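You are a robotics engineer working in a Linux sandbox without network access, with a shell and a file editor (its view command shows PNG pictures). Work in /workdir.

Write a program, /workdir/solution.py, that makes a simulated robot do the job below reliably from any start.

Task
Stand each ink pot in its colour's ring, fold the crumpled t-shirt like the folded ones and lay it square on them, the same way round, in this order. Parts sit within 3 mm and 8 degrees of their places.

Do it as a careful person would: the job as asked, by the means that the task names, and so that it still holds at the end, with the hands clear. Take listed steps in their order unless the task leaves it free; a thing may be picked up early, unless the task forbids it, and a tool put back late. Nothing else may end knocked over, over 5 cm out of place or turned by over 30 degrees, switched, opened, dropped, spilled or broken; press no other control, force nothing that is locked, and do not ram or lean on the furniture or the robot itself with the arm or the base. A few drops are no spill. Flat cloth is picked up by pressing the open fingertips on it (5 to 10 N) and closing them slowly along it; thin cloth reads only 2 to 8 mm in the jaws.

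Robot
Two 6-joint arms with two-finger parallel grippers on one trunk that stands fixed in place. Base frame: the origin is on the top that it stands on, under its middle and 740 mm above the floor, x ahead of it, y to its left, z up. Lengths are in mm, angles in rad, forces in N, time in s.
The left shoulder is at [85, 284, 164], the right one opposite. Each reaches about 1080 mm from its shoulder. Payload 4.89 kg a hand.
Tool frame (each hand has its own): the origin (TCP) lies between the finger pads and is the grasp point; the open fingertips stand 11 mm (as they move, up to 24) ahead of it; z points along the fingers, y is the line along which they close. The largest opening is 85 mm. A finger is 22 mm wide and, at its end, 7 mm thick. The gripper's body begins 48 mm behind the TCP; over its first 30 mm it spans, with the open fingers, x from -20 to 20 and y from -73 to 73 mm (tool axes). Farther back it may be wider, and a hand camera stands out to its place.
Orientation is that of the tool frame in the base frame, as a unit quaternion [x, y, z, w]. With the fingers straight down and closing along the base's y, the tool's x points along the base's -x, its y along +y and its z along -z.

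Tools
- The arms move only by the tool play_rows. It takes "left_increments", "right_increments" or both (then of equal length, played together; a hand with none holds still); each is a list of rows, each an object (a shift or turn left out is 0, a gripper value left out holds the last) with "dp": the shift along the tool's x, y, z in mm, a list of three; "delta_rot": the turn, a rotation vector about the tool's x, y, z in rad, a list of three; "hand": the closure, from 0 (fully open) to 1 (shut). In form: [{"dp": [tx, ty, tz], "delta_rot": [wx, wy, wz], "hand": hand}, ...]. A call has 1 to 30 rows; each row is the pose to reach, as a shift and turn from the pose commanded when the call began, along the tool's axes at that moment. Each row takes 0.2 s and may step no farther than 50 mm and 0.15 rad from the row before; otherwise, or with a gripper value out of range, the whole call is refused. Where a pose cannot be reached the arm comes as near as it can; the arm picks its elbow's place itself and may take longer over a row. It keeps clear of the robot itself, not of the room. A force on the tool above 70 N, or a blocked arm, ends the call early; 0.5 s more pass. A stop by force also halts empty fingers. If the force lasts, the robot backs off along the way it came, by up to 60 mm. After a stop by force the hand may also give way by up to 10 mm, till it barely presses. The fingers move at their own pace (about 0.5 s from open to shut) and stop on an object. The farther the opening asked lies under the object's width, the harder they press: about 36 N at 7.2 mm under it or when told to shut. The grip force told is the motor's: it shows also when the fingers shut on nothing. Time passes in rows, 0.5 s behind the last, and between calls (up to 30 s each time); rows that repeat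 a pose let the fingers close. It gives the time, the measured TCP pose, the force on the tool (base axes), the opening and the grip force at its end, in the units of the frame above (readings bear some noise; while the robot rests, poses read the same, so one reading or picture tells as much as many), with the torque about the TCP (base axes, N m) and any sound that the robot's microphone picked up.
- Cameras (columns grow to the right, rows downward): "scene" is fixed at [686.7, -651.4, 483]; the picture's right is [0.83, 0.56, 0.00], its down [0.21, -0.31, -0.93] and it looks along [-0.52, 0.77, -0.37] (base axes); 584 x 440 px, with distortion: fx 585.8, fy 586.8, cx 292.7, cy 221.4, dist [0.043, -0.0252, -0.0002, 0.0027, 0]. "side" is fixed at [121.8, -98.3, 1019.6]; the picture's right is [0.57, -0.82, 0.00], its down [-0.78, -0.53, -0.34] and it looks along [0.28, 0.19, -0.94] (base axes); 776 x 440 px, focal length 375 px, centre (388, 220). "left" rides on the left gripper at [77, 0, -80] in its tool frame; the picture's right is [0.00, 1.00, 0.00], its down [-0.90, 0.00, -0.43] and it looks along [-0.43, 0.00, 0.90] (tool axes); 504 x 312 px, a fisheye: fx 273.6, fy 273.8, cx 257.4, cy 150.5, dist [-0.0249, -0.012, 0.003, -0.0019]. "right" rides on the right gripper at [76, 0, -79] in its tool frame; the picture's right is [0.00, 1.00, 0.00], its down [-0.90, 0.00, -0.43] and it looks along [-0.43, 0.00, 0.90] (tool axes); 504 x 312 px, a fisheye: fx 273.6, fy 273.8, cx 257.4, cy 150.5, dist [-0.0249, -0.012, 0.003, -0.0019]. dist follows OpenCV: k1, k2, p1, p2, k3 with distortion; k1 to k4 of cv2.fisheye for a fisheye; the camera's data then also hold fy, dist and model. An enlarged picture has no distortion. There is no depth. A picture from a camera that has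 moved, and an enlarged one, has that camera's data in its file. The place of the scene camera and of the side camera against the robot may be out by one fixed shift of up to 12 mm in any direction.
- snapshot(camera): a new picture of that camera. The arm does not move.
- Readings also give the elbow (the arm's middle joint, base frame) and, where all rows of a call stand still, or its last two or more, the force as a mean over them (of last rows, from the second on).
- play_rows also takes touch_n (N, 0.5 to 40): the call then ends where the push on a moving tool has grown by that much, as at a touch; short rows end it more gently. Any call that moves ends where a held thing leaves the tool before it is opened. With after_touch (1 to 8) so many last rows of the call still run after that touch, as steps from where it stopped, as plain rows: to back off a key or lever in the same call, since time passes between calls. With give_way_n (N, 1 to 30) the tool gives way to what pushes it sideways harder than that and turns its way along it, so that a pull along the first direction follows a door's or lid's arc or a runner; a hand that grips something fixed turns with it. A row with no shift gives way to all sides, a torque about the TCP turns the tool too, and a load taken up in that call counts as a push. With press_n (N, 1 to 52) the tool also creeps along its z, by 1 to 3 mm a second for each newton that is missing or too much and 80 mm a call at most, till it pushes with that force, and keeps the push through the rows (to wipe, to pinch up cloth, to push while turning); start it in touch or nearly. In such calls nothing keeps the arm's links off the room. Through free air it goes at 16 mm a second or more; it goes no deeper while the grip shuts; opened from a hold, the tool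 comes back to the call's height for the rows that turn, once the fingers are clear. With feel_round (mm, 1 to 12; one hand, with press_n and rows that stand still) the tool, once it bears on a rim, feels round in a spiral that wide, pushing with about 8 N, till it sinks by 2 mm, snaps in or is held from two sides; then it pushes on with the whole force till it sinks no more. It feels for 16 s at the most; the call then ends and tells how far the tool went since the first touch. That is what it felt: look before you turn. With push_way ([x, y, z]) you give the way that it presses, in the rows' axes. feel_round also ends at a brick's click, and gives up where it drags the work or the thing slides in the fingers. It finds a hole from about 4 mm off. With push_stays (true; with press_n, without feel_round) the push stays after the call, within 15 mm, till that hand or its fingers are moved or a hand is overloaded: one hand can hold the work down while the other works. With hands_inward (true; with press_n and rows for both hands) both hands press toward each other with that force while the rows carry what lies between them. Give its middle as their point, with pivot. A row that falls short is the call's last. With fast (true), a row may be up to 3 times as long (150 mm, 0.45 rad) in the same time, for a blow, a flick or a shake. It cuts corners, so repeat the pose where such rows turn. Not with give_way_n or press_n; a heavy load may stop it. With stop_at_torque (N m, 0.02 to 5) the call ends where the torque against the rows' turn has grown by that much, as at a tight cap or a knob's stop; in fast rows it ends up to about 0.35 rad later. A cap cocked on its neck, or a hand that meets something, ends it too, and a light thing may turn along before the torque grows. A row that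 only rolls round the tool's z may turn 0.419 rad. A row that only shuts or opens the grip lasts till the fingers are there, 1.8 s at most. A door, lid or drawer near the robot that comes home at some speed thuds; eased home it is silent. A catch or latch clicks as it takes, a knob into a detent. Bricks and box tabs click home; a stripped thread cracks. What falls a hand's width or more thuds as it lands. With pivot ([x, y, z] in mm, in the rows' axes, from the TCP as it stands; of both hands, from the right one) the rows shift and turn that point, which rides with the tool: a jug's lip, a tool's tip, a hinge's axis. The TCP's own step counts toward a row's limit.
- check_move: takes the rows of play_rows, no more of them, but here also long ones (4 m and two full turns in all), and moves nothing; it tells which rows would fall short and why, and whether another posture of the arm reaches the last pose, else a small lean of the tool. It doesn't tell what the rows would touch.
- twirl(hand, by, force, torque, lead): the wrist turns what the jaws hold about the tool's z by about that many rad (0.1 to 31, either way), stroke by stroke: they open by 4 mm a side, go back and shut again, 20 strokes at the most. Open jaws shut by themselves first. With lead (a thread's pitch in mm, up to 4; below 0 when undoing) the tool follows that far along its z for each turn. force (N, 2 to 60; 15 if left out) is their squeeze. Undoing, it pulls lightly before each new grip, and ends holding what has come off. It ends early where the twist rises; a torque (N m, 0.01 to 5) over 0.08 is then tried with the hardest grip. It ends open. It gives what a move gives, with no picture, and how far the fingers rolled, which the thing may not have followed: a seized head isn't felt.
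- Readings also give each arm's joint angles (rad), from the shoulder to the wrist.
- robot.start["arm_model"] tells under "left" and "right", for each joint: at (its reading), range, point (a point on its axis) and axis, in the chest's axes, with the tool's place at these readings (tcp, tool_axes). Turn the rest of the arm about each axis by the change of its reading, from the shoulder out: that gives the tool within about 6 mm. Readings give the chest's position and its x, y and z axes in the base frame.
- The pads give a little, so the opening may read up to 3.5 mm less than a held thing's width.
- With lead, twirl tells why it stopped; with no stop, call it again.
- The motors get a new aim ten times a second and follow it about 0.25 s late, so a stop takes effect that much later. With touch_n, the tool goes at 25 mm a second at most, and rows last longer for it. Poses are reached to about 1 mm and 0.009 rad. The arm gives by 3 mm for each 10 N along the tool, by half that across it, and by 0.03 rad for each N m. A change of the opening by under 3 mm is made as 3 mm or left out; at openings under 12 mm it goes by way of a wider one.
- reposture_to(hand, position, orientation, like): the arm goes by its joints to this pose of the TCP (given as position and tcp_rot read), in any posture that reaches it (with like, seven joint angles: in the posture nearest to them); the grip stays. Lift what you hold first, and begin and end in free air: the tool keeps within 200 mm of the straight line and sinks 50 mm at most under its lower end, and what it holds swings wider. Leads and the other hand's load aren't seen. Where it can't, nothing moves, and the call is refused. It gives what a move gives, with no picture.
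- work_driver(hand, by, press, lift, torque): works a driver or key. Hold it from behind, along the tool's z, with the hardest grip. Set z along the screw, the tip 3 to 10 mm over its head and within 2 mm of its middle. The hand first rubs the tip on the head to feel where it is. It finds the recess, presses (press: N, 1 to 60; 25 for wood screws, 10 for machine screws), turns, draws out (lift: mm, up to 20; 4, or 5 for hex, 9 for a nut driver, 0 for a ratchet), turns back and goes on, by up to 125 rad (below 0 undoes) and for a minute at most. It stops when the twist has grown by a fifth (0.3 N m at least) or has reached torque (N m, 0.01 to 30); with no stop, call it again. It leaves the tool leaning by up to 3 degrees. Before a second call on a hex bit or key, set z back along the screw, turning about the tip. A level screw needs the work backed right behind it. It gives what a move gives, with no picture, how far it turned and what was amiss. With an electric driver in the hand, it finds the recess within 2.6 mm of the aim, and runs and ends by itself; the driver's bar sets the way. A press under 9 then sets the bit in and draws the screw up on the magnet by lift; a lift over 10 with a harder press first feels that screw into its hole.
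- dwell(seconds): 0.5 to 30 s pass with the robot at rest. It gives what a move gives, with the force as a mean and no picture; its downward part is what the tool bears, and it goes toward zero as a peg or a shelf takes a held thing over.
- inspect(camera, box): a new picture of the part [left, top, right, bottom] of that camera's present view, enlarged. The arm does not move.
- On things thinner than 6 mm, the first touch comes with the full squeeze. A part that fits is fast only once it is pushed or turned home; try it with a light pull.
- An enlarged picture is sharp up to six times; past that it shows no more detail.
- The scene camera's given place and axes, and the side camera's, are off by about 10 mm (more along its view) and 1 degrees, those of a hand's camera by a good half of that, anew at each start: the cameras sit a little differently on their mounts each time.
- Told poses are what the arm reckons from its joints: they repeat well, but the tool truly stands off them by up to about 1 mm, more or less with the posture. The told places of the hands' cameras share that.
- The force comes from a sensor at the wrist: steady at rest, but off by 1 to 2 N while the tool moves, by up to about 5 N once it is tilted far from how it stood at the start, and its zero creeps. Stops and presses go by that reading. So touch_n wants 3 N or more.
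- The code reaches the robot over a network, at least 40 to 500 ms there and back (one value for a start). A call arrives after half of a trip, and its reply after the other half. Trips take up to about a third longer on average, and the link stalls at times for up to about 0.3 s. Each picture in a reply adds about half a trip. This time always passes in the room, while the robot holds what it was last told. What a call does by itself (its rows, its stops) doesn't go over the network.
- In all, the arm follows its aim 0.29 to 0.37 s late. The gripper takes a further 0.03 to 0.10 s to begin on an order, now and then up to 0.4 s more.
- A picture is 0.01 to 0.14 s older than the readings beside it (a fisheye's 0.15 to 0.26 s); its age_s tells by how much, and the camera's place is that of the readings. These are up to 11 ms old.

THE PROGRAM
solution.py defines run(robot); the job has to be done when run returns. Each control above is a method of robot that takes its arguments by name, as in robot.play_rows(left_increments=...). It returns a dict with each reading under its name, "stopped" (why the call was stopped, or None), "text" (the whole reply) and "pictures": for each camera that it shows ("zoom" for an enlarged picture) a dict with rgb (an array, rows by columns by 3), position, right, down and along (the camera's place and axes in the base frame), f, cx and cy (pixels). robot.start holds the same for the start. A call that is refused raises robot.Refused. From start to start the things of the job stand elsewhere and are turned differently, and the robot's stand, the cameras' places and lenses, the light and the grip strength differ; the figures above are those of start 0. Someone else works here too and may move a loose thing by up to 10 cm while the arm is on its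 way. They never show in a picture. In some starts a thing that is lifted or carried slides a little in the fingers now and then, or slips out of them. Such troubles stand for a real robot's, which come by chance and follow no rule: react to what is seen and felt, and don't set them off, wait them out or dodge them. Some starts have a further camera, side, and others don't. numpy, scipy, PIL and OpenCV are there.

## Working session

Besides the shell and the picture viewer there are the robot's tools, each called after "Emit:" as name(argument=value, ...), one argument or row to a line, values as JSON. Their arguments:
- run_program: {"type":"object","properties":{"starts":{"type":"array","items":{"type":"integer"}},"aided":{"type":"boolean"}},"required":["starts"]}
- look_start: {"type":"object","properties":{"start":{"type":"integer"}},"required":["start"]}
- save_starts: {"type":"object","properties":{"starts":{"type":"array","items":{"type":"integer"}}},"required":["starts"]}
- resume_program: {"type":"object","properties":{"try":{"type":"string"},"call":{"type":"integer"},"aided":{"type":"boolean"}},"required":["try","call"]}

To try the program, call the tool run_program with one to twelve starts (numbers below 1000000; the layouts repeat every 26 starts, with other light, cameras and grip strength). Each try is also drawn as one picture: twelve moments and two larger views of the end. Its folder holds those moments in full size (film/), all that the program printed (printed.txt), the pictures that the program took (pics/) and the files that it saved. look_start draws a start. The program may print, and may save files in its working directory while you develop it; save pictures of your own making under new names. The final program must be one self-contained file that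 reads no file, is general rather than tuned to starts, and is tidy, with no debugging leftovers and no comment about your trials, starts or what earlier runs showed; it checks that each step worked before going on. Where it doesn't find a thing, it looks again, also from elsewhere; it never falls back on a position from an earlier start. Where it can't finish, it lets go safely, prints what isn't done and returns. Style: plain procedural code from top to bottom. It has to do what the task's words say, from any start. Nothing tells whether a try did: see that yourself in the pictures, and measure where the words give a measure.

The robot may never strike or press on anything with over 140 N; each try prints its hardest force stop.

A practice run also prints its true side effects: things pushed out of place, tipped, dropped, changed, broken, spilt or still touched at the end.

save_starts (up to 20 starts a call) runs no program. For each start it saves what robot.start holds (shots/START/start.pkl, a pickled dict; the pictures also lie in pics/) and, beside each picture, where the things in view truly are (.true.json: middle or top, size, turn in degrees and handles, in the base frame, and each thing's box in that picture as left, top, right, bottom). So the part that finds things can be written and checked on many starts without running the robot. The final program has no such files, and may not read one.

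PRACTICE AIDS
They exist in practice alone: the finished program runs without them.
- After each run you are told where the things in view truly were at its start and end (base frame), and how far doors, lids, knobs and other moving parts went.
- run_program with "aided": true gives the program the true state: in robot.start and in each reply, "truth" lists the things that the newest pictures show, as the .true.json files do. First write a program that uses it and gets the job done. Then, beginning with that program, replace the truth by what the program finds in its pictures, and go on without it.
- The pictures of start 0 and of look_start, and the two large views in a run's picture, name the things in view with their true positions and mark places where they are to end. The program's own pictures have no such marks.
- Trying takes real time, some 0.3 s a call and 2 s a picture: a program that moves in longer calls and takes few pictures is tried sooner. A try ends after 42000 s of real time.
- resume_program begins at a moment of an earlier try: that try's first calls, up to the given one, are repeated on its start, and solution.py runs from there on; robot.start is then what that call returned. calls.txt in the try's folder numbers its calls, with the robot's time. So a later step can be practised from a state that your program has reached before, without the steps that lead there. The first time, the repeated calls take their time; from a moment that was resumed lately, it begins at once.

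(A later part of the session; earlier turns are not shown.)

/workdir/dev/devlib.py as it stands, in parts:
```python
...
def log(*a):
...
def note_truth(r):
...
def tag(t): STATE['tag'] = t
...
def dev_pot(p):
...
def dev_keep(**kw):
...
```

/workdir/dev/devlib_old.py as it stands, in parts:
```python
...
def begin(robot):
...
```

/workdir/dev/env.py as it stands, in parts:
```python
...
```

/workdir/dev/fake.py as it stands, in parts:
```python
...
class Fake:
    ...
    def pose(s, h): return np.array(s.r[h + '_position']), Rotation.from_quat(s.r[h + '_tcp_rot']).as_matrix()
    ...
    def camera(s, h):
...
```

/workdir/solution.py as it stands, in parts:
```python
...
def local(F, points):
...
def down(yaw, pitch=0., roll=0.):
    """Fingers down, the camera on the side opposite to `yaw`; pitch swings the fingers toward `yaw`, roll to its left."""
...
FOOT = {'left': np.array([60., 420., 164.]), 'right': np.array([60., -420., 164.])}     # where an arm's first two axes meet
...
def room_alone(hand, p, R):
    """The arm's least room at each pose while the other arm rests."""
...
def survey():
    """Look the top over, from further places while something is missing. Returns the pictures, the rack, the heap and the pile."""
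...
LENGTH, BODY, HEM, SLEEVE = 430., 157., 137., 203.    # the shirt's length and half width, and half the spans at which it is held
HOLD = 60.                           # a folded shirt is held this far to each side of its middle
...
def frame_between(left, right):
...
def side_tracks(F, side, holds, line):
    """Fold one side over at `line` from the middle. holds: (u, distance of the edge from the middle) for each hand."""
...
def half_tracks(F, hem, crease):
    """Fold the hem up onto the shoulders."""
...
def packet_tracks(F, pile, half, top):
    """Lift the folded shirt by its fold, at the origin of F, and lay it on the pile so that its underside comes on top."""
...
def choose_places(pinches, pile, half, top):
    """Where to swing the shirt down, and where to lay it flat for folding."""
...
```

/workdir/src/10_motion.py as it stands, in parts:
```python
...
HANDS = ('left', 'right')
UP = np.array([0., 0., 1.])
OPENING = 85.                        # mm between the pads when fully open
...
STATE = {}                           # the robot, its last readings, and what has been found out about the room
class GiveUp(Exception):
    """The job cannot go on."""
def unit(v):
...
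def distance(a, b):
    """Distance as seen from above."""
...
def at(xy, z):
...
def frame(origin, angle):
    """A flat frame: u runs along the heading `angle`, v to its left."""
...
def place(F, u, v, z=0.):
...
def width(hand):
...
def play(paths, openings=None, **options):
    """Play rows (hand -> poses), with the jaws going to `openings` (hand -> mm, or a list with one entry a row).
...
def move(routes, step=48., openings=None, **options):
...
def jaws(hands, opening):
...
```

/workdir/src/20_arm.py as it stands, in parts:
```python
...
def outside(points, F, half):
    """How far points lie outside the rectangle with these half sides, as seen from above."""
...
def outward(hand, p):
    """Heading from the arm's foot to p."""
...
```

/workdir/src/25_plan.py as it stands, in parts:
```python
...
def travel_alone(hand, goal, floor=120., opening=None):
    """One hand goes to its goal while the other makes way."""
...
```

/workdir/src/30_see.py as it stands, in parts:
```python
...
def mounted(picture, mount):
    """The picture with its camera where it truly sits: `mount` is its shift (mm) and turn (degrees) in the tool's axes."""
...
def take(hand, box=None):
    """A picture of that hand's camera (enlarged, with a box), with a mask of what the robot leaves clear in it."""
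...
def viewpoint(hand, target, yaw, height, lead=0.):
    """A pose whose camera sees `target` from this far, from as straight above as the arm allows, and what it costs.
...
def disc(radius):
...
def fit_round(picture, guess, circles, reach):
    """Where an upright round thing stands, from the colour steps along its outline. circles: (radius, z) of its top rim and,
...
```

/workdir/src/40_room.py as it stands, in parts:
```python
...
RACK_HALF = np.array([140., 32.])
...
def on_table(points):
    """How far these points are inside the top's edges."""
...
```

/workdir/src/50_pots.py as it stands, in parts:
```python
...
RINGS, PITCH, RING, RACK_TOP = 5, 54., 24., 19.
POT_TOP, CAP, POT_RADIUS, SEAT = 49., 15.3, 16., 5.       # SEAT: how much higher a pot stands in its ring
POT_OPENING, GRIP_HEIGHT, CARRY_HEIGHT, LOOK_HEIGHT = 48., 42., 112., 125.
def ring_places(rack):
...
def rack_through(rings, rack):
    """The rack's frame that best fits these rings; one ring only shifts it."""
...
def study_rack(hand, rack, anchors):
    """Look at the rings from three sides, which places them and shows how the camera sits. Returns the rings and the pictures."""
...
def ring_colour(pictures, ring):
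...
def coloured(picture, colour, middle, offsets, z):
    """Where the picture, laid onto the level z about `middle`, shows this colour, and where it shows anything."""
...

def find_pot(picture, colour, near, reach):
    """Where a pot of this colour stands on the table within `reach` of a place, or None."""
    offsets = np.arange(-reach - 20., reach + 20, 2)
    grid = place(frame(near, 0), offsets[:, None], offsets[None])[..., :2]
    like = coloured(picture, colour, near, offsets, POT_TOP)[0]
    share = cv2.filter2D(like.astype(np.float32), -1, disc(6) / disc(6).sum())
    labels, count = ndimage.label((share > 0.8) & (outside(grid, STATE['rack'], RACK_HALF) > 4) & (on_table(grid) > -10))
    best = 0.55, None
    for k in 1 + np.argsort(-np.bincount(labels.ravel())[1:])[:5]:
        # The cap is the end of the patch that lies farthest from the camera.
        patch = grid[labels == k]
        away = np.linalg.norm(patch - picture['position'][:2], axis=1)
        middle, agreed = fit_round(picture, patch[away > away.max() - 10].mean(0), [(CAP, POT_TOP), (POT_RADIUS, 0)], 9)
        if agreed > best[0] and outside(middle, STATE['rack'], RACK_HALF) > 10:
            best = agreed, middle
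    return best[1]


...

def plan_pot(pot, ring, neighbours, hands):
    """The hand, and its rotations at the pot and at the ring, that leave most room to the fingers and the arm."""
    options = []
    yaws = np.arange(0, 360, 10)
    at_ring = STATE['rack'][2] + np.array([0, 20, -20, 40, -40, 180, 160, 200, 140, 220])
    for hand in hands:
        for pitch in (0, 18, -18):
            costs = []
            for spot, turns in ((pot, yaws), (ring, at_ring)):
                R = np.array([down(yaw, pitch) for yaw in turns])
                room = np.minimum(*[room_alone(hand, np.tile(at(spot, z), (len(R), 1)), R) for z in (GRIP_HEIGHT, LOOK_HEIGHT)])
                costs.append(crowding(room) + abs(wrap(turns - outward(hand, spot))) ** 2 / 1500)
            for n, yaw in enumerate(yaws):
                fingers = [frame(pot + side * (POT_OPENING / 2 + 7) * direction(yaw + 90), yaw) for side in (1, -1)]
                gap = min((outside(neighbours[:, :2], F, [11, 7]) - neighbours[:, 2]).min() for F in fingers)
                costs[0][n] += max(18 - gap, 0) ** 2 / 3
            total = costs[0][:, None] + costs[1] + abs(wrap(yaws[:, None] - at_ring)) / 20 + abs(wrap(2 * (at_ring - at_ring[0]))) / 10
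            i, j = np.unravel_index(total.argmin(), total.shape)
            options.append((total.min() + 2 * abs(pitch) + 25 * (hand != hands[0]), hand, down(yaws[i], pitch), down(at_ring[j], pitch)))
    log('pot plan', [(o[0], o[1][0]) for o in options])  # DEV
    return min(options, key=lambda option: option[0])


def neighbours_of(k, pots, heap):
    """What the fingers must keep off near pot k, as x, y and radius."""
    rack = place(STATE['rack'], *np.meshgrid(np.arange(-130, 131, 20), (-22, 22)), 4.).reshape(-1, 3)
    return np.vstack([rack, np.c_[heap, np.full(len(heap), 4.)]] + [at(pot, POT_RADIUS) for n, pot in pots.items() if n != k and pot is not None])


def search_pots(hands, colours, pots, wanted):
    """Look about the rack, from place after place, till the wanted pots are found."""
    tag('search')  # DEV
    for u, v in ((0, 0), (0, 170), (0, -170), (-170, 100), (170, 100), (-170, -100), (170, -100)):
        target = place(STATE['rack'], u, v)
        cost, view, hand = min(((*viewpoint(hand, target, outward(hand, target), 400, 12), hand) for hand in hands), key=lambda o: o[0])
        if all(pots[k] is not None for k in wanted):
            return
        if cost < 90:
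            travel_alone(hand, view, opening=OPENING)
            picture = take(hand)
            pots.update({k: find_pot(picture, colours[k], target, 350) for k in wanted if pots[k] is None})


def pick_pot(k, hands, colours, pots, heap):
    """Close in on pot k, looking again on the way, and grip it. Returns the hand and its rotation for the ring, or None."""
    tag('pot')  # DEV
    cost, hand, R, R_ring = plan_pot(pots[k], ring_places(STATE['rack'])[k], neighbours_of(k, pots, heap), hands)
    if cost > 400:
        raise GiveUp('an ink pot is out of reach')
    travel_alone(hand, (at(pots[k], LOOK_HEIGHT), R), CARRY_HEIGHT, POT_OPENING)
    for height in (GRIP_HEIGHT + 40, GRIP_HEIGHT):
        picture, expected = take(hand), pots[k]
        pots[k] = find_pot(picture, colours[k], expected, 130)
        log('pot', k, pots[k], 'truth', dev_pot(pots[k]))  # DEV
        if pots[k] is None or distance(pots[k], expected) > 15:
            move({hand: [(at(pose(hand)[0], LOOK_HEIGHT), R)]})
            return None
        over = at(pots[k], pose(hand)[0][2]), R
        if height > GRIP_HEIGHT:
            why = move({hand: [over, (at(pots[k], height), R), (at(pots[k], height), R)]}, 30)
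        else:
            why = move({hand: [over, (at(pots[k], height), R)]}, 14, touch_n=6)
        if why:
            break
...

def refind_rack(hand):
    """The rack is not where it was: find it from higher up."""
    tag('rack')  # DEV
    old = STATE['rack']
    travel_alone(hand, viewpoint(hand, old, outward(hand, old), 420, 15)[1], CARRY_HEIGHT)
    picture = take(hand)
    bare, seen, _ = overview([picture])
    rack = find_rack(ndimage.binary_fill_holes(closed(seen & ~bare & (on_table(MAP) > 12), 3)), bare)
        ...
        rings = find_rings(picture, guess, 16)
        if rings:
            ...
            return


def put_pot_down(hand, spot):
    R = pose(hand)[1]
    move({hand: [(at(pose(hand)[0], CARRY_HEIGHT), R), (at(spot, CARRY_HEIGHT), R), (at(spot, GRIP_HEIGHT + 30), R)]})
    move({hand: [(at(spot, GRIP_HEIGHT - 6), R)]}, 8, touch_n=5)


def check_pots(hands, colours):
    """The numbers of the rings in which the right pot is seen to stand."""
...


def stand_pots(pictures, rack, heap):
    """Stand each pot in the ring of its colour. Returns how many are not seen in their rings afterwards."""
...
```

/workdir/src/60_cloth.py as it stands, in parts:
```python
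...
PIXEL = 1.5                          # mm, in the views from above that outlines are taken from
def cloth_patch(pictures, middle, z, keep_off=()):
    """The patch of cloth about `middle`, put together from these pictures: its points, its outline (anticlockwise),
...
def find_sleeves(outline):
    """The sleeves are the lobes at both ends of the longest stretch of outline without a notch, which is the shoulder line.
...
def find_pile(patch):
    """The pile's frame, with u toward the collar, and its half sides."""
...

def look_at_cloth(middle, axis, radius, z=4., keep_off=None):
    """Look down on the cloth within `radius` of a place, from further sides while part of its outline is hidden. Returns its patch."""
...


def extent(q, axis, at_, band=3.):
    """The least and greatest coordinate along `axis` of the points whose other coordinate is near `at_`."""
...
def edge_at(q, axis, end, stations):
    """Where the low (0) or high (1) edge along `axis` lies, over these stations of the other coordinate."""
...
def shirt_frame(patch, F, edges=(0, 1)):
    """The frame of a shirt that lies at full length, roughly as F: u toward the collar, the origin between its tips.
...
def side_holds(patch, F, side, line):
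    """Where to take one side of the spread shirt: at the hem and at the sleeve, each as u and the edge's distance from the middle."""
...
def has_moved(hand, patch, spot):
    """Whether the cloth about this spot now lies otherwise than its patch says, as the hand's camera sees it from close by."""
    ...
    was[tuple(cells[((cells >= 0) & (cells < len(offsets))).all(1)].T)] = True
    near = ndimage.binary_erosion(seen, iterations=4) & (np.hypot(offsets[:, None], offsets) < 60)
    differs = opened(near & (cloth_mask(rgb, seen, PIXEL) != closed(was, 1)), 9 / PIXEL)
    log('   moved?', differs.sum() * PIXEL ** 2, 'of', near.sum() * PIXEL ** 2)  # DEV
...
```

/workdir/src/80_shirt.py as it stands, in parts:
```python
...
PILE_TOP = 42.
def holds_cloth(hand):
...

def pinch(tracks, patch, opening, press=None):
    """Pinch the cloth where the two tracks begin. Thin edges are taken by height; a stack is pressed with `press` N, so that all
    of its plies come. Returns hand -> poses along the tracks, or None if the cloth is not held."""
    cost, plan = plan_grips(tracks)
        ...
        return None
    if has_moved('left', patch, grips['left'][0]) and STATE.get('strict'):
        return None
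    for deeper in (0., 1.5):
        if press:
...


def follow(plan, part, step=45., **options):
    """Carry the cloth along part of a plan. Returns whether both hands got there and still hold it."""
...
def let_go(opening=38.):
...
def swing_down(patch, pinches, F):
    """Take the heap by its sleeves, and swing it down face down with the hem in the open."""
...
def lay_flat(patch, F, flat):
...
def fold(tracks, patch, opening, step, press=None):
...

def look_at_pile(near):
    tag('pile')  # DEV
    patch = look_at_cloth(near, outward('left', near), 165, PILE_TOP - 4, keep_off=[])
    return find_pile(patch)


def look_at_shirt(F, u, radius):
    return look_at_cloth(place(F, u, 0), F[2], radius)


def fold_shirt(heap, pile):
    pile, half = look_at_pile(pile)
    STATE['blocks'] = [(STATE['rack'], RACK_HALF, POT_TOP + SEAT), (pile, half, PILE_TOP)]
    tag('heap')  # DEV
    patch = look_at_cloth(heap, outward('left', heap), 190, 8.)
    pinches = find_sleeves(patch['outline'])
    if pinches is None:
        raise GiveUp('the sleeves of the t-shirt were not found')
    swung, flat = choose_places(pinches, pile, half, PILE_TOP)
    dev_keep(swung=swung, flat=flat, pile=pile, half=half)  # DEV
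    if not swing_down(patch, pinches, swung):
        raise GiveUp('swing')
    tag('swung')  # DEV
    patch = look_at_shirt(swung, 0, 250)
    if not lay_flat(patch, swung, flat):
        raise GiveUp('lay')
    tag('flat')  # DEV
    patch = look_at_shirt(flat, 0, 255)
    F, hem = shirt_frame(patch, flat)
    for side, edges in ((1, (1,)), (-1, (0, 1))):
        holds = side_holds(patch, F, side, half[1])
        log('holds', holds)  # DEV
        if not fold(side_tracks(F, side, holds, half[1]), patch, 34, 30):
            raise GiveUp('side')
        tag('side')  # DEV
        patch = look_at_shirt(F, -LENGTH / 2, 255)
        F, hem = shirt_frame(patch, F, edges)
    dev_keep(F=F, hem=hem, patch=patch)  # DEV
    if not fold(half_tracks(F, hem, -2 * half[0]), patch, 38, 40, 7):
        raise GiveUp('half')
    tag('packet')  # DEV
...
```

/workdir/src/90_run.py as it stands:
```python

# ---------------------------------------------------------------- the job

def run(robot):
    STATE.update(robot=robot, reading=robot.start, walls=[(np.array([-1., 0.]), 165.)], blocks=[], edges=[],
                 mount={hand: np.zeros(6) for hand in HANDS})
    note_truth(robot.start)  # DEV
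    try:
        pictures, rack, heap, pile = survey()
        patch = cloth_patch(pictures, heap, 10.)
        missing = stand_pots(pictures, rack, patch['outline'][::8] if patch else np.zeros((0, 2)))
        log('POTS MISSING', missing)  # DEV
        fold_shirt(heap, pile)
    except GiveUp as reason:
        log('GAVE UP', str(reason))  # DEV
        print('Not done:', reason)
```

```bash
cd /workdir && cat dev/devlib.py dev/build.sh dev/fake.py dev/places.py
```

```text
import os, time, pickle, json, threading
START = int(os.getcwd().split('start')[-1].split('_')[0]) if 'start' in os.getcwd() else 0
T0 = time.time()
def fmt(x):
    if isinstance(x, dict): return {k: fmt(v) for k, v in x.items()}
    if isinstance(x, (list, tuple)): return [fmt(v) for v in x]
    return np.round(np.asarray(x, float), 1).tolist() if isinstance(x, (np.ndarray, np.floating, float)) else x
def log(*a):
    with open('log.txt', 'a') as f: print(*[fmt(x) for x in a], file=f)
def _bark():
    log('WATCHDOG'); os._exit(3)
_dog = threading.Timer(float(os.environ.get('DOG', 5400)), _bark); _dog.daemon = True; _dog.start()
def log_call(paths, first, options):
    r = STATE['reading']; STATE['ncall'] = STATE.get('ncall', 0) + 1
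    err = {h: np.linalg.norm(pose(h)[0]-paths[h][:first+30][-1][0]) for h in paths}
    log(f"  #{STATE['ncall']} t={r['time_s']} real={time.time()-T0:.0f} rows={len(next(iter(paths.values())))}", options or '',
        *[f"{h[0]}:{np.round(pose(h)[0]).astype(int).tolist()} e={err[h]:.0f} F={np.round(r[h+'_force'],1).tolist()} {r.get(h+'_torque') if options else ''} w={width(h)}" for h in paths], (r['stopped'] or '')[:80], r.get('sound') or '')
    if max(err.values()) > 10 and not options.get('press_n') and not options.get('touch_n'):
        log('  TEXT', r['text'][:200].replace('\n', ' | '), '...', r['text'][-400:].replace('\n', ' | '))
        pickle.dump((paths, {k: v for k, v in r.items() if k != 'pictures'}), open(f"short{STATE['ncall']}.pkl", 'wb'))
def note_truth(r):
    for t in r.get('truth') or []: STATE.setdefault('truth', {})[t['name']] = t
def note_picture(p, reply):
    STATE['ncall'] = STATE.get('ncall', 0) + 1; note_truth(reply)
    os.makedirs('my', exist_ok=True); STATE['nkeep'] = STATE.get('nkeep', 0) + 1
    n = f"my/{STATE['nkeep']:03d}_{STATE.get('tag', 'pic')}"
    cv2.imwrite(n + '.png', p['rgb'][:, :, ::-1])
    pickle.dump((p, {k: v for k, v in STATE['reading'].items() if k not in ('pictures', 'arm_model')}, dict(STATE.get('truth', {}))), open(n + '.pkl', 'wb'))
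    log('  pic', n, 'call', STATE['ncall'])
def tag(t): STATE['tag'] = t
def true_shirt(tag=''):
    t = STATE.get('truth', {}).get('crumpled cream t-shirt')
    if t: log(tag, 'TRUTH', {k: np.round(v).astype(int).tolist() if isinstance(v, list) else v for k, v in t.items() if k not in ('name', 'box', 'corners')})
def true_at(name):
    t = STATE.get('truth', {}).get(name)
    return None if t is None else np.array(t['centre'])
def dev_scene(t='mid', cam='scene'):
    r = STATE['robot'].snapshot(camera=cam); note_truth(r); STATE['ncall'] += 1
    os.makedirs('my', exist_ok=True); STATE['nkeep'] = STATE.get('nkeep', 0) + 1
    cv2.imwrite(f"my/{STATE['nkeep']:03d}_{t}.png", r['pictures'][cam]['rgb'][:, :, ::-1])
RACK_AT = {0:(377,-175,0),1:(285,-36,45),2:(532,211,45),3:(327,-325,0),5:(327,-225,0),9:(214,-107,45),11:(532,211,45),12:(567,246,45),14:(567,246,45),15:(532,211,45),16:(567,246,45),21:(532,211,45),22:(277,-175,0),23:(377,-275,0),24:(327,-225,0),25:(327,-225,0)}
def table_frame(s=None):
    x, y, a = RACK_AT.get((START if s is None else s) % 26, RACK_AT[0])
    return frame(place(frame((x, y), -a), -377, 175), -a)
def true_room(s=None):
    T = table_frame(s); U, V = direction(T[2]), direction(T[2] + 90)
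    STATE['walls'] = [(np.array([-1., 0]), 165.), (-U, -U @ place(T, -165, 0)[:2]), (V, V @ place(T, 0, 825)[:2])]
    return T
def variant():
    for f in ([] if 'V' in os.environ else sorted(os.listdir('/workdir/queue'))):
        try: os.rename('/workdir/queue/' + f, 'variant_' + f)
        except OSError: continue
        log('VARIANT', f, time.strftime('%H:%M:%S')); return f
    return os.environ.get('V', 'A')
def dev_pot(p):
    P = [np.array(t['centre']) for n, t in STATE.get('truth', {}).items() if n.endswith(' ink pot')]
    return None if p is None or not P else min((q[:2] - p for q in P), key=np.linalg.norm)
def dev_outline(p, patch, z):
    if patch is None: return
    im = p['rgb'][:, :, ::-1].copy(); im[p['clear'] == 0] //= 2
    for x, y in project(p, np.c_[patch['outline'], np.full(len(patch['outline']), z)])[::2]: cv2.circle(im, (int(round(x)), int(round(y))), 0, (255, 0, 255))
    cv2.imwrite(f"my/{STATE['nkeep']:03d}_{STATE.get('tag')}_o.jpg", im)
def dev_keep(**kw):
    K = STATE.setdefault('kept', {}); K.update(kw)
    pickle.dump((dict(K), {k: v for k, v in STATE.items() if k in ('walls', 'blocks', 'edges', 'mount', 'rack', 'ncall', 'nkeep')}), open(f"keep{STATE['ncall']}.pkl", 'wb')); log('KEPT at call', STATE['ncall'])
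def why_room(paths):
    B = {}
    for h in HANDS:
        p, R = zip(*paths.get(h, [pose(h)])); balls, room = arm_balls(h, p, R); B[h] = balls; m = balls[:, 2:]; k = balls[:, 2:FINGER_BALLS]
        parts = dict(joint=room, table=(k[..., 2] - k[..., 3]).min(1) + 12, self=gap_between(balls[:, WRIST_BALLS:], balls[:, :9]), trunk=gap_between(m, TRUNK_BALLS))
        parts.update({f'wall{j}': (l - m[..., :2] @ n - m[..., 3]).min(1) + 12 for j, (n, l) in enumerate(STATE['walls'])})
        parts.update({f'block{j}': (np.hypot(outside(k, F, half), np.maximum(k[..., 2] - top, 0)) - k[..., 3]).min(1) + 12 for j, (F, half, top) in enumerate(STATE['blocks'])})
        low = {k: (int(v.min()), int(v.argmin()), p[v.argmin()].round().tolist()) for k, v in parts.items() if v.min() < 20}
        low and log('      why', h, len(p), low)
    g = gap_between(B['left'], B['right']); g.min() < 20 and log('      why arms', g.min(), int(g.argmin()))
#!/bin/bash
# build.sh extra files...
cd /workdir; cat src/[0-9]*.py dev/devlib.py "$@" > solution.py; python3 -m py_compile solution.py && echo built; date
"""Kinematic stand-in for the robot with drawn pictures: checks row limits and reports low clearances."""
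import pickle, json, sys, os, numpy as np, cv2, time
from scipy.spatial.transform import Rotation
COL = dict(black=(45, 45, 45), teal=(25, 150, 160), green=(70, 160, 50), orange=(235, 130, 50), red=(200, 30, 25))
class Refused(Exception): pass
class Fake:
    Refused = Refused
    def __init__(s, n, M):
        s.M = M; s.start = pickle.load(open(f'/workdir/shots/{n%26}/start.pkl', 'rb')); T = {}; globals().update({k: M[k] for k in 'place frame local direction heading project rays at'.split()})
        for c in s.start['pictures']:
            for t in json.load(open(f'/workdir/shots/{n%26}/pics/000_{c}.true.json'))['things']: T[t['name']] = t
        s.start['truth'] = list(T.values()); s.r = {k: v for k, v in s.start.items() if k != 'pictures'}; s.T = M['table_frame'](n); s.r['stopped'] = None; s.r['text'] = ''
        s.pots = {c: at(T[c + ' ink pot']['centre'] if c + ' ink pot' in T else place(s.T, 250 + 50 * k, -60), 0) for k, c in enumerate(COL)}; s.held = {}; s.stage = 0; s.cloth = set()
        t = T.get('crumpled cream t-shirt'); oc = t and np.array(t['own_corners'])
        s.shirt = place(frame(t['centre'], heading(oc[3] - oc[2])) if t else frame(place(s.T, 307, 216), s.T[2] - 65), *np.load('/workdir/dev/heap.npy').T, 8)
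    def pose(s, h): return np.array(s.r[h + '_position']), Rotation.from_quat(s.r[h + '_tcp_rot']).as_matrix()
    def shape(s, F, half_l, half_r, z=4): s.shirt = place(F, *np.array(half_l + [(u, -v) for u, v in half_r[::-1]], float).T, z)
    def release(s):
        tips = [s.pose(h)[0] + 24 * s.pose(h)[1][:, 2] for h in ('left', 'right')]; s.stage += 1; K = s.M['STATE']['kept']
        full = [(-430, 0), (-430, 150), (-170, 157), (-130, 198), (-70, 190), (-12, 90), (0, 57), (-12, 0)]; strip = [(-430, 0), (-430, 91), (-12, 91), (0, 57), (-12, 0)]; pk = [(-219, 0), (-219, 91)] + strip[2:]
        F = frame(place(K['flat'], 215, 0), K['flat'][2])
        if s.stage == 1: s.shape(K['swung'], *[[(-140, 0), (-140, 150), (60, 160), (100, 215), (135, 210), (135, 0)]] * 2)
        if s.stage in (2, 3, 4, 5): s.shape(F, *[(full, full), (strip, full), (strip, strip), (pk, pk)][s.stage - 2])
        if s.stage == 6: s.shape(frame(place(K['pile'], 110, 0), K['pile'][2]), pk, pk, 52)
    def play_rows(s, left_increments=None, right_increments=None, **o):
        M = s.M; r = s.r = dict(s.r); lim = 3 if o.get('fast') else 1; P = {}; r['stopped'] = None; had = len(s.cloth)
        for h, rows in (('left', left_increments), ('right', right_increments)):
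            if not rows: continue
            p0, R0 = s.pose(h); P[h] = [(p0, R0)]
            assert len(rows) <= 30
            for w in rows:
                p, R = p0 + R0 @ w['dp'], R0 @ Rotation.from_rotvec(w['delta_rot']).as_matrix()
                assert np.linalg.norm(p - P[h][-1][0]) <= 50*lim and M['angle_between'](R, P[h][-1][1]) <= .15*lim, 'step'
                if h in s.held and p[2] < 47 and o.get('touch_n'): p[2] = 47; r['stopped'] = 'touch'
                P[h].append((p, R))
                if h in s.held: s.pots[s.held[h]] = p - [0, 0, 42]
                if 'hand' in w:
                    r[h+'_width'] = 85*(1-w['hand']); near = [c for c, q in s.pots.items() if np.linalg.norm(q + [0, 0, 42] - p) < 8]
                    if w['hand'] < 1: s.held.pop(h, 0); s.cloth.discard(h)
                    elif near: s.held[h] = near[0]; r[h+'_width'] = 31.6
                    else: s.cloth.add(h); r[h+'_width'] = 2.8
            r[h+'_position'] = p.tolist(); r[h+'_tcp_rot'] = Rotation.from_matrix(R).as_quat().tolist()
        if had and not s.cloth: s.release()
        n = max(map(len, P.values())); keep = M['STATE']['walls']; M['true_room'](); room = M['room_along']({h: P[h][1:] for h in P}); M['STATE']['walls'] = keep
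        if room < 8: print('   LOW', M['START'], 'call', M['STATE'].get('ncall', 0)+1, round(room), M['STATE'].get('tag'))
        r['time_s'] = round(r['time_s'] + .2*(n-1) + .7, 1)
        return r
    def draw(s, pic, w, h):
        k = 2; big = dict(pic, f=pic['f'] * k, fy=pic.get('fy', pic['f']) * k, cx=pic['cx'] * k + .5, cy=pic['cy'] * k + .5); e = pic['position']
        d = rays(big, np.dstack(np.meshgrid(np.arange(w * k), np.arange(h * k)))); q = local(s.T, e + d * (-e[2] / np.minimum(d[..., 2:], -1e-3)))
        im = np.zeros((h * k, w * k, 3), np.uint8); im[:] = (105, 130, 115); im[q[..., 0] > 570] = (170, 125, 85); im[(q[..., 0] < -235) | (q[..., 1] > 825)] = (175, 175, 180)
        def fill(P, c, hull=False):
            if ((P - e) @ pic['along']).min() < 5: return
            P = np.vstack([np.linspace(a, b, 6) for a, b in zip(P, np.roll(P, -1, 0))]); px = np.round(project(big, P) * 16).astype(np.int32)
            cv2.fillPoly(im, [cv2.convexHull(px) if hull else px], c, shift=4)
        circle = lambda p, r, z: place(frame(p, 0), *(r * direction(np.arange(0, 360, 10))).T, z)
        fill(place(s.T, [237, 517, 517, 237], [-207, -207, -143, -143], 19), (235, 210, 165))
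        for n, c in enumerate(COL.values()): fill(circle(place(s.T, 269 + 54 * n, -175), 23.7, 19), c); fill(circle(place(s.T, 269 + 54 * n, -175), 17.5, 19), (150, 110, 70))
        fill(place(frame(place(s.T, 362, 615), s.T[2] + 181), [-110, -110, 98, 110, 98, 110, 98], [-91, 91, 91, 57, 0, -57, -91], 40), (215, 208, 195)); fill(circle(place(s.T, 402, 615), 10, 42), (200, 60, 60))
        fill(s.shirt, (218, 211, 198))
        for c, p in sorted(s.pots.items(), key=lambda t: -np.linalg.norm(t[1] - e)):
            fill(np.vstack([circle(p, 16, 19 if 4 < p[2] < 19 else p[2]), circle(p, 15.3, p[2] + 49)]), tuple(int(.8 * v) for v in COL[c]), True); fill(circle(p, 15.3, p[2] + 49), COL[c])
        return dict(pic, rgb=cv2.resize(im, (w, h), interpolation=cv2.INTER_AREA))
    def camera(s, h):
        p, R = s.pose(h); a = np.radians(25.5)
        return dict(s.start['pictures'][h], position=p + R @ [77, 0, -80], right=R[:, 1], down=R @ [-np.cos(a), 0, -np.sin(a)], along=R @ [-np.sin(a), 0, np.cos(a)])
    def snapshot(s, camera): return {'pictures': {camera: s.draw(s.camera(camera), 504, 312) if camera in ('left', 'right') else s.start['pictures']['scene']}}
    def inspect(s, camera, box):
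        c = s.camera(camera); assert 0 <= box[0] < box[2] <= 504 and 0 <= box[1] < box[3] <= 312
        a = rays(c, np.array([box[0] + box[2], box[1] + box[3]]) / 2); dn = np.cross(a, c['right']); dn /= np.linalg.norm(dn)
        return {'pictures': {'zoom': s.draw(dict(position=c['position'], along=a, down=dn, right=np.cross(dn, a), cx=252, cy=252, f=252 / np.tan((box[2] - box[0]) / 2 / c['f'])), 504, 504)}}
if __name__ == '__main__':
    for n in map(int, sys.argv[1:]):
        d = f'/tmp/fake_start{n}'; os.system(f'rm -rf {d}; mkdir -p {d}'); os.chdir(d); t0 = time.time()
        M = {}; exec(compile(open('/workdir/solution.py').read(), 'solution.py', 'exec'), M); f = Fake(n, M)
        M['run'](f); print(n, 'time', f.r['time_s'], 'stage', f.stage, 'cpu', round(time.time() - t0), flush=True)
exec(open('/workdir/dev/env.py').read())
import json, multiprocessing as mp, io, contextlib
def setup(n):
    T=fresh(n); U,V=direction(T[2]),direction(T[2]+90); STATE['walls'][1]=(-U,-U@place(T,-235+SILL,0)[:2])
    STATE['edges']=[(U,U@place(T,571,0)[:2]),(V,V@place(T,0,828)[:2]),(-U,-U@place(T,-235,0)[:2])]
    pile=frame(place(T,362,615),T[2]+181); half=np.array([109.,91]); STATE['rack']=frame(place(T,377,-175),T[2])
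    STATE['blocks']=[(STATE['rack'],RACK_HALF,54.),(pile,half,42.)]
    TT={}
    for f in glob.glob(f'/workdir/shots/{n}/pics/*.true.json'):
        for t in json.load(open(f))['things']: TT[t['name']]=t
    t=TT['crumpled cream t-shirt']; oc=np.array(t['own_corners'])
    out=place(frame(t['centre'],heading(oc[3]-oc[2])),*np.load('/workdir/dev/heap.npy').T)[:,:2]
    STATE['reading']=dict(STATE['reading'])
    for h in HANDS: p,R=rest_pose(h); STATE['reading'][h+'_position']=p; STATE['reading'][h+'_tcp_rot']=Rotation.from_matrix(R).as_quat()
    out=np.vstack([np.linspace(a,b,4)[:-1] for a,b in zip(out,np.roll(out,-1,0))]) if len(out)<200 else out
    return find_sleeves(out),pile,half
def rooms(tracks):
    c,plan=plan_grips(tracks)
    if plan is None: return None
    return int(c),int(room_along(rows_through(plan,{h:p[0] for h,p in plan.items()})))
def one(n):
    os.environ['QUIET']='1'; t0=time.time(); pinches,pile,half=setup(n)
    try: swung,flat=choose_places(pinches,pile,half,42.)
    except GiveUp as e: return n,'GIVEUP'
    t1=time.time()-t0; hem=[place(swung,SWUNG_HEM,s*152)[:2] for s in (1,-1)]; holds=[(20-215,152),(110,192)]
    return n,fmt(swung),fmt(flat),[rooms(t) for t in (sleeve_tracks(pinches,swung),hem_tracks(hem,flat),side_tracks(flat,1,holds,91),side_tracks(flat,-1,holds,91),half_tracks(flat,-215,0),packet_tracks(flat,pile,half,42.))],int(t1)
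if __name__=='__main__':
    with mp.Pool(2) as pool:
        for r in pool.imap(one,list(map(int,sys.argv[1:]))): print(*r,flush=True)
```

```bash
cd /workdir && cp -r src src_bak_$(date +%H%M) && python3 - <<'EOF'
import re
p='src/50_pots.py'; s=open(p).read()

# --- finding pots, also on the rack
a=s.index('def find_pot('); b=s.index('def plan_pot(')
s=s[:a]+'''def on_rack(points):
    return outside(points, STATE['rack'], RACK_HALF) < 8


def find_pot(picture, colour, near, reach, fallen=False):
    """Where a pot of this colour stands within `reach` of a place, or None: on the table, or `fallen` onto the rack."""
    level = 12. * fallen
    offsets = np.arange(-reach - 20., reach + 20, 2)
    grid = place(frame(near, 0), offsets[:, None], offsets[None])[..., :2]
    like = coloured(picture, colour, near, offsets, POT_TOP + level)[0]
    share = cv2.filter2D(like.astype(np.float32), -1, disc(6) / disc(6).sum())
    labels, count = ndimage.label((share > 0.8) & (on_rack(grid) == fallen) & (on_table(grid) > -10))
    best = 0.2 if fallen else 0.55, None
    for k in 1 + np.argsort(-np.bincount(labels.ravel())[1:])[:5]:
        # The cap is the end of the patch that lies farthest from the camera.
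        patch = grid[labels == k]
        away = np.linalg.norm(patch - picture['position'][:2], axis=1)
        middle, agreed = fit_round(picture, patch[away > away.max() - 10].mean(0), [(CAP, POT_TOP + level), (POT_RADIUS, level)], 9)
        if agreed > best[0] and on_rack(middle) == fallen:
            best = agreed, middle
    return best[1]


def stands_in_ring(picture, colour, ring):
    """Whether a cap of this colour shows over the ring, in a picture taken from the side."""
    offsets = np.arange(-24., 25)
    like, seen = coloured(picture, colour, ring, offsets, POT_TOP + SEAT)
    cap = seen & (np.hypot(offsets[:, None], offsets) < CAP - 3)
    log('  in ring?', 100 * like[cap].sum() / max(cap.sum(), 1))  # DEV
    return cap.sum() > 100 and like[cap].mean() > 0.55


'''+s[b:]

a=s.index('def neighbours_of('); b=s.index('def refind_rack(')
s=s[:a]+'''def neighbours_of(k, pots, heap):
    """What the fingers must keep off near pot k, as x, y and radius."""
    if on_rack(pots[k]):
        return np.array([at(ring, POT_RADIUS) for ring in ring_places(STATE['rack']) if distance(ring, pots[k]) > RING])
    rack = place(STATE['rack'], *np.meshgrid(np.arange(-130, 131, 20), (-22, 22)), 4.).reshape(-1, 3)
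    return np.vstack([rack, np.c_[heap, np.full(len(heap), 4.)]] + [at(pot, POT_RADIUS) for n, pot in pots.items() if n != k and pot is not None])


def search_pots(hands, colours, pots):
    """Look about the rack, from place after place, till the pots whose places are not known are found."""
    tag('search')  # DEV
    for u, v in ((0, 0), (0, 170), (0, -170), (-170, 100), (170, 100), (-170, -100), (170, -100)):
        if all(pot is not None for pot in pots.values()):
            return
        target = place(STATE['rack'], u, v)
        cost, view, hand = min(((*viewpoint(hand, target, outward(hand, target), 400, 12), hand) for hand in hands), key=lambda o: o[0])
        if cost < 90:
            travel_alone(hand, view, opening=OPENING)
            picture = take(hand)
            for fallen in (False, True):
                pots.update({k: find_pot(picture, colours[k], target, 350, fallen) for k in pots if pots[k] is None})


def pick_pot(k, hands, colours, pots, heap):
    """Close in on pot k, looking again on the way, and grip it. Returns the hand and its rotation for the ring, or None."""
    tag('pot')  # DEV
    cost, hand, R, R_ring = plan_pot(pots[k], ring_places(STATE['rack'])[k], neighbours_of(k, pots, heap), hands)
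    if cost > 400:
        raise GiveUp('an ink pot is out of reach')
    fallen = bool(on_rack(pots[k]))
    grip = GRIP_HEIGHT + 10 * fallen
    opening = POT_OPENING + 14 * fallen
    travel_alone(hand, (at(pots[k], LOOK_HEIGHT + 20 * fallen), R), CARRY_HEIGHT, opening)
    for height in (grip + 40 + 10 * fallen, grip):
        picture, expected = take(hand), pots[k]
        pots[k] = find_pot(picture, colours[k], expected, 130, fallen)
        log('pot', k, pots[k], 'truth', dev_pot(pots[k]))  # DEV
        if pots[k] is None or distance(pots[k], expected) > 15:
            move({hand: [(at(pose(hand)[0], LOOK_HEIGHT), R)]})
            return None
        over, there = (at(pots[k], pose(hand)[0][2]), R), (at(pots[k], height), R)
        why = move({hand: [over, there, there]}, 30) if height > grip else move({hand: [over, there]}, 14, touch_n=6)
        if why:
            break
    if not why:
        jaws([hand], 0)
    if why or abs(width(hand) - 2 * POT_RADIUS) > 3.5 + 5 * fallen:
        leave_pot(hand)
        return None
    return hand, R_ring


def holds_pot(hand):
    return width(hand) > POT_RADIUS


def leave_pot(hand):
    p, R = pose(hand)
    move({hand: [(p, R), (at(p, max(p[2], LOOK_HEIGHT)), R)]}, openings={hand: max(POT_OPENING, width(hand))})


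def load(hand):
    """The force (N) and the torque (N mm) on the tool."""
    return np.array([STATE['reading'][hand + '_force'], 1000 * np.array(STATE['reading'][hand + '_torque'])])


def lower_into(hand, aim, R):
    """Lower the held pot till it bears. Where that is on the rim, step away from the side that bears it. Returns whether it went in."""
    seated, free = GRIP_HEIGHT + SEAT, load(hand)
    for step in range(7):
        move({hand: [(at(aim, pose(hand)[0][2] + 5 * (step > 0)), R), (at(aim, seated - 8), R)]}, 14, touch_n=6)
        p = pose(hand)[0]
        if not holds_pot(hand) or not 8 < p[2] - seated < 26:
            return holds_pot(hand) and p[2] - seated <= 8
        play({hand: [(p - 2.5 * UP, R)] * 3})
        force, torque = load(hand) - free
        log('   bears', force, torque, 'at', (np.cross(UP, torque) - GRIP_HEIGHT * force)[:2] / force[2])  # DEV
        aim = aim - 1.3 * unit((np.cross(UP, torque) - GRIP_HEIGHT * force)[:2])
    return False


def seat_pot(hand, k, colour, R):
    """Carry the held pot to ring k and lower it in. Returns whether it went in; the fingers stay shut."""
    tag('ring')  # DEV
    for _ in range(3):
        ring = ring_places(STATE['rack'])[k]
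        travel_alone(hand, (at(ring, LOOK_HEIGHT + 10), R), CARRY_HEIGHT)
        if not holds_pot(hand):
            return False
        picture = take(hand)
        ring, agreed = fit_round(picture, ring, [(RING, RACK_TOP)], 6)
        log('ring', k, ring, 'expected', ring_places(STATE['rack'])[k], 'colour off x10', 10 * np.linalg.norm(ring_colour([picture], ring) - colour))  # DEV
        if agreed > 0.5 and np.linalg.norm(ring_colour([picture], ring) - colour) < 0.5:
            STATE['rack'] = rack_through({k: ring}, STATE['rack'])
            ring = ring + dev_offset(k)  # DEV
            return holds_pot(hand) and lower_into(hand, ring, R)
        refind_rack(hand)
    return False


'''+s[b:]

a=s.index('def put_pot_down('); b=s.index('def check_pots(')
s=s[:a]+'''def put_pot_down(hand, spot):
    travel_alone(hand, (at(spot, CARRY_HEIGHT), pose(hand)[1]), CARRY_HEIGHT)
    if holds_pot(hand):
        move({hand: [(at(spot, GRIP_HEIGHT - 14), pose(hand)[1])]}, 14, touch_n=5)


'''+s[b:]

a=s.index('def stand_pots(')
s=s[:a]+'''def move_pots(hands, colours, pots, spots, heap):
    """Bring these pots (ring number -> place, or None) to their rings. spots: where each pot last stood on the table."""
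    for _ in range(3 * len(pots) + 3):
        search_pots(hands, colours, pots)
        pots = {k: pot for k, pot in pots.items() if pot is not None}
        if not pots:
            return
        spots.update({k: pot for k, pot in pots.items() if not on_rack(pot)})
        k = max(pots, key=lambda k: 200 * on_rack(pots[k]) + min([distance(pots[k], pots[n]) for n in pots if n != k] + [200]))
        grip = pick_pot(k, hands, colours, pots, heap)
        if grip is None:
            continue
        hand, R = grip
        # A pot that fell onto the rack may lean: it is stood on the table first, and gripped anew.
        if not on_rack(pots[k]) and seat_pot(hand, k, colours[k], R):
            del pots[k]
        else:
            spot = spots.get(k, place(STATE['rack'], 0, 110)[:2]) if on_rack(pots[k]) else pots[k]
            if holds_pot(hand):
                put_pot_down(hand, spot)
            pots[k] = spot if holds_pot(hand) else None
        leave_pot(hand)


def stand_pots(pictures, rack, heap):
    """Stand each pot in the ring of its colour."""
    hands, anchors, close = [], {}, []
    for hand in sorted(HANDS, key=lambda hand: distance(rack, FOOT[hand])):
        rings, views = study_rack(hand, rack, anchors)
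        if rings and not anchors:
            anchors, rack = rings, rack_through(rings, rack)
        hands, close = hands + [hand] * (len(views) > 1), close + views
    if not anchors:
        raise GiveUp('the rings of the rack were not found')
    STATE['rack'] = rack
    colours = [ring_colour(close, ring) for ring in ring_places(rack)]
    pots, spots = dict.fromkeys(range(RINGS)), {}
    for picture in close + [mounted(picture, STATE['mount'][picture['hand']]) for picture in pictures]:
        pots.update({k: find_pot(picture, colours[k], rack, 400) for k in pots if pots[k] is None})
    log('colours x10', [10 * c for c in colours], 'pots', pots)  # DEV
    if dev_skip('pots'): return  # DEV
    for _ in range(2):
        move_pots(hands, colours, pots, spots, heap)
        pots = dict.fromkeys(set(range(RINGS)) - check_pots(hands, colours))
        if not pots:
            return
    raise GiveUp(f'{len(pots)} of the ink pots could not be stood in their rings')
'''
open(p,'w').write(s)

p='src/60_cloth.py'; s=open(p).read()
s=s.replace("""    near = ndimage.binary_erosion(seen, iterations=4) & (np.hypot(offsets[:, None], offsets) < 60)
""","""    grid = place(frame(spot, 0), offsets[:, None], offsets[None])
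    seen &= np.all([on_table(grid) > 0] + [outside(grid, F, half) > top for F, half, top in STATE['blocks']], axis=0)
    near = ndimage.binary_erosion(seen, iterations=4) & (np.hypot(offsets[:, None], offsets) < 60)
""")
open(p,'w').write(s)
EOF
cat >> dev/devlib.py <<'EOF'
DEVOPT = dict(skip=set(), offsets={})
def dev_skip(what): return what in DEVOPT['skip']
def dev_offset(k): return np.array(DEVOPT['offsets'].pop(k, (0., 0.)))
EOF
ls runs 2>/dev/null | tail -3; ls -d */ | head -40
```

```text
031_start0
031_start26
031_start52
__pycache__/
dev/
pics/
queue/
runs/
shots/
src/
src_bak_1724/
src_old/
start0/
view/
```

```bash
cd /workdir && python3 - <<'EOF'
p='src/80_shirt.py'; s=open(p).read()
s=s.replace('''def pinch(tracks, patch, opening, press=None):
    """Pinch the cloth where the two tracks begin. Thin edges are taken by height; a stack is pressed with `press` N, so that all
    of its plies come. Returns hand -> poses along the tracks, or None if the cloth is not held."""''','''def pinch(tracks, patch, opening, press=None):
    """Pinch the cloth where the two tracks begin, unless it no longer lies as `patch` says. Thin edges are taken by height; a stack is
    pressed with `press` N, so that all of its plies come. Returns hand -> poses along the tracks, or None if the cloth is not held."""''')
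s=s.replace("""    if has_moved('left', patch, grips['left'][0]) and STATE.get('strict'):
        return None
""","""    # After a fresh look that this check asked for, the look counts.
    STATE['looked again'] = not STATE['looked again'] and has_moved('left', patch, grips['left'][0])
    if STATE['looked again']:
        return None
""")
a=s.index('def look_at_pile(')
s=s[:a]+'''def look_at_pile(near):
    """The pile's frame and half sides. It and the rack are then kept clear of."""
    tag('pile')  # DEV
    for attempt in range(3):
        patch = look_at_cloth(near, outward('left', near) + 45 * attempt, 165 + 50 * attempt, PILE_TOP - 4, keep_off=[])
        near, half = find_pile(patch)
        if patch['area'] > 0.88 * 4 * half.prod() and patch['plain'] > 0.9:
            STATE['blocks'] = [(STATE['rack'], RACK_HALF, POT_TOP + SEAT), (near, half, PILE_TOP)]
            return near, half
    raise GiveUp('the pile is not to be seen clearly')


def look_at_shirt(F, u):
    return look_at_cloth(place(F, u, 0), F[2], 255)


def lies_flat(patch, F, hem):
    """Whether the shirt shows its whole length, and its whole width below the sleeves."""
    q = local(F, patch['points'])
    edges = np.array([extent(q, 1, u) for u in hem + np.arange(40, 221, 30)])
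    log('   flat? hem', hem, 'edges', edges.T, 'printed', print_area(patch))  # DEV
    return abs(hem + LENGTH) < 25 and abs(abs(edges) - BODY).max() < 22


def spread_shirt(heap, pile, half):
    """Turn the heap into a shirt that lies flat on its face. Returns its patch and its frame."""
    for attempt in range(5):
        tag('heap')  # DEV
        patch = look_at_cloth(heap, outward('left', heap) + 45 * attempt, 255 if attempt else 190, 8.)
        heap, pinches = patch['points'].mean(0), find_sleeves(patch['outline'])
        if pinches is None:
            continue
        where, flat = choose_places(pinches, pile, half, PILE_TOP)
        dev_keep(swung=where, flat=flat, pile=pile, half=half)  # DEV
        if not swing_down(patch, pinches, where):
            continue
        for _ in range(5):
            tag('flat' if where is flat else 'swung')  # DEV
            patch = look_at_shirt(where, 0)
            heap = patch['points'].mean(0)
            if where is flat:
                F, hem = shirt_frame(patch, flat)
                if print_area(patch) > 1000:
                    break
                if lies_flat(patch, F, hem):
                    return patch, F
            if lay_flat(patch, where, flat):
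                where = flat
    raise GiveUp('the t-shirt could not be spread out')


def fold_side(patch, F, side, line):
    """Fold one side in at `line` from the middle. Returns the new patch and frame."""
    tag('side')  # DEV
    for _ in range(4):
        holds = side_holds(patch, F, side, line)
        log('holds', holds)  # DEV
        fold(side_tracks(F, side, holds, line), patch, 34, 30)
        patch = look_at_shirt(F, -LENGTH / 2)
        F, _ = shirt_frame(patch, F, (1,))
        if (side * local(F, patch['points'])[:, 1]).max() < line + 30:
            return patch, F
    raise GiveUp('a side of the t-shirt could not be folded in')


def fold_in_half(patch, F, length):
    """Fold the hem up, so that this length is left. Returns the new patch."""
    tag('half')  # DEV
    for _ in range(4):
        F, hem = shirt_frame(patch, F)
        dev_keep(F=F, hem=hem, patch=patch)  # DEV
        done = fold(half_tracks(F, hem, -length), patch, 38, 40, 7)
        patch = look_at_cloth(place(F, -length / 2, 0), F[2], 170, 12.) if done else look_at_shirt(F, -LENGTH / 2)
        log('packet', local(F, patch['points']).min(0), local(F, patch['points']).max(0))  # DEV
        if np.ptp(local(F, patch['points'])[:, 0]) < length + 40:
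            return patch, F
    raise GiveUp('the t-shirt could not be folded in half')


def lay_on_pile(patch, F, pile, half):
    tag('packet')  # DEV
    for _ in range(4):
        q = local(F, patch['points'])
        middle = extent(q, 1, q[:, 0].min() + 40, 20).mean()
        creases = [place(F, edge_at(q, 0, 0, middle + side * np.arange(40, 75, 5)), middle + side * HOLD) for side in (1, -1)]
        dev_keep(F=F, patch=patch, creases=creases)  # DEV
        plan = pinch(packet_tracks(frame_between(*creases), pile, half, PILE_TOP), patch, 48, 7)
        if plan is not None:
            if not follow(plan, slice(1, None), 40):
                raise GiveUp('the folded t-shirt was lost on its way to the pile')
            let_go(48)
            return
        patch = look_at_cloth(patch['points'].mean(0), F[2], 230, 12.)
    raise GiveUp('the folded t-shirt could not be picked up')


def fold_shirt(heap, pile):
    pile, half = look_at_pile(pile)
    patch, F = spread_shirt(heap, pile, half)
    for side in (1, -1):
        patch, F = fold_side(patch, F, side, half[1])
    pile, half = look_at_pile(pile)
    patch, F = fold_in_half(patch, F, 2 * half[0])
    lay_on_pile(patch, F, pile, half)
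    tag('end')  # DEV
    q = local(pile, look_at_cloth(pile, pile[2], 175, PILE_TOP + 8, keep_off=[])['points'])
    log('end', q.min(0), q.max(0), half); dev_end(pile)  # DEV
    if (abs(q) - half).max() > 25:
        raise GiveUp('the folded t-shirt does not lie square on the pile')
'''
open(p,'w').write(s)

p='src/60_cloth.py'; s=open(p).read()
s=s.replace('''def look_at_cloth(''','''def print_area(patch):
    """How much of the print on the shirt's front shows, in square mm."""
    return (patch['vivid'] > 0.35).sum() * PIXEL ** 2


def look_at_cloth(''')
open(p,'w').write(s)

open('src/90_run.py','w').write('''

# ---------------------------------------------------------------- the job

def put_all_down():
    """Lower whatever the hands still hold till it bears, let go of it, and lift them clear."""
    holding = [hand for hand in HANDS if holds_cloth(hand) and STATE['reading'][hand + '_finger_force'] > 5]
    for hand in holding:
        p, R = pose(hand)
        move({hand: [(at(p, min(p[2], 110)), R), (at(p, GRIP_HEIGHT - 6), R)]}, touch_n=5)
    jaws(HANDS, 60)
    move({hand: [(at(pose(hand)[0], max(pose(hand)[0][2], LOOK_HEIGHT)), pose(hand)[1])] for hand in HANDS})


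def run(robot):
    STATE.update({'robot': robot, 'reading': robot.start, 'walls': [(np.array([-1., 0.]), 165.)], 'blocks': [], 'edges': [],
                  'mount': {hand: np.zeros(6) for hand in HANDS}, 'looked again': False})
    note_truth(robot.start)  # DEV
    left_to_do = ['stand the ink pots in their rings', 'fold the t-shirt and lay it on the pile']
    try:
        pictures, rack, heap, pile = survey()
        patch = cloth_patch(pictures, heap, 10.)
        stand_pots(pictures, rack, patch['outline'][::8] if patch else np.zeros((0, 2)))
        left_to_do.pop(0)
        if dev_skip('shirt'): return  # DEV
        fold_shirt(heap, pile)
        print('Done: the ink pots stand in their rings, and the t-shirt lies folded on the pile.')
    except (GiveUp, robot.Refused) as reason:
        log('GAVE UP', str(reason))  # DEV
        print(f'Stopped: {reason}. Not done: {"; ".join(left_to_do)}.')
        put_all_down()
''')
EOF
cat >> dev/devlib.py <<'EOF'
def dev_end(pile):
    if not DEVOPT.get('end'): return
    cost, view = viewpoint('left', at(pile, 0), outward('left', pile), 330, 0)
    R = down(outward('left', pile), 32); p = at(pile, 55) - 260 * (R @ [-0.43, 0, 0.9]) - R @ [77., 0, -80]
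    if room_alone('left', p, R)[0] > 10:
        travel_alone('left', (p, R)); tag('endside'); take('left', [130, 60, 380, 250])
EOF
cat > dev/release.sh <<'EOF'
#!/bin/bash
# the clean, self-contained program
cd /workdir; cat src/[0-9]*.py | grep -v '# DEV$' > solution.py; python3 -m py_compile solution.py && python3 -m pyflakes solution.py 2>/dev/null; grep -nE '\b(log|tag|dev_[a-z]+|true_[a-z]+|why_room|note_[a-z]+)\(' solution.py | grep -v 'np\.log('; wc -l solution.py; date
EOF
chmod +x dev/release.sh; cat dev/env.py dev/fl.sh; export OMP_NUM_THREADS=1; dev/build.sh; time python3 dev/fake.py 0
```

```text
"exec this: loads src + devlib into the caller's globals, logs to stdout"
import os,sys,glob,pickle
os.makedirs('/tmp/e_start0',exist_ok=True); os.chdir('/tmp/e_start0')
for f in sorted(glob.glob('/workdir/src/[0-9]*.py'))+['/workdir/dev/devlib.py']: exec(compile(open(f).read(),f,'exec'))
sys.path.insert(0,'/workdir/dev'); from mont import mont
def log(*a):
    if not os.environ.get('QUIET'): print(*[fmt(x) for x in a])
def fresh(s):
    global START; START=s
    STATE.clear(); st=pickle.load(open(f'/workdir/shots/{s%26}/start.pkl','rb'))
    STATE.update(reading=st, walls=[], blocks=[], mount={h: np.zeros(6) for h in HANDS}); return true_room(s)
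def pics(pattern):
    return [pickle.load(open(f,'rb'))+(f,) for f in sorted(glob.glob('/workdir/runs/'+pattern))]
def show(ims,cols,labs=None,name='a'): mont([np.clip(i,0,255).astype(np.uint8) for i in ims],cols,f'/workdir/view/{name}.png',labs or ['']*len(ims))
np.set_printoptions(precision=1,suppress=True,linewidth=170)
#!/bin/bash
# fl.sh logfile: the gist
grep -v "^  #\|round\|travel room\|   frame\|pic my\|in ring\|^pot \|^ring\|TRUTH\|KEPT\|^rack\|^patches" $1 | cut -c1-${W:-200}
built
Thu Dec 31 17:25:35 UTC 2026
Done: the ink pots stand in their rings, and the t-shirt lies folded on the pile.
0 time 227.5 stage 6 cpu 28
real	0m28.132s
user	0m27.056s
sys	0m0.723s
```

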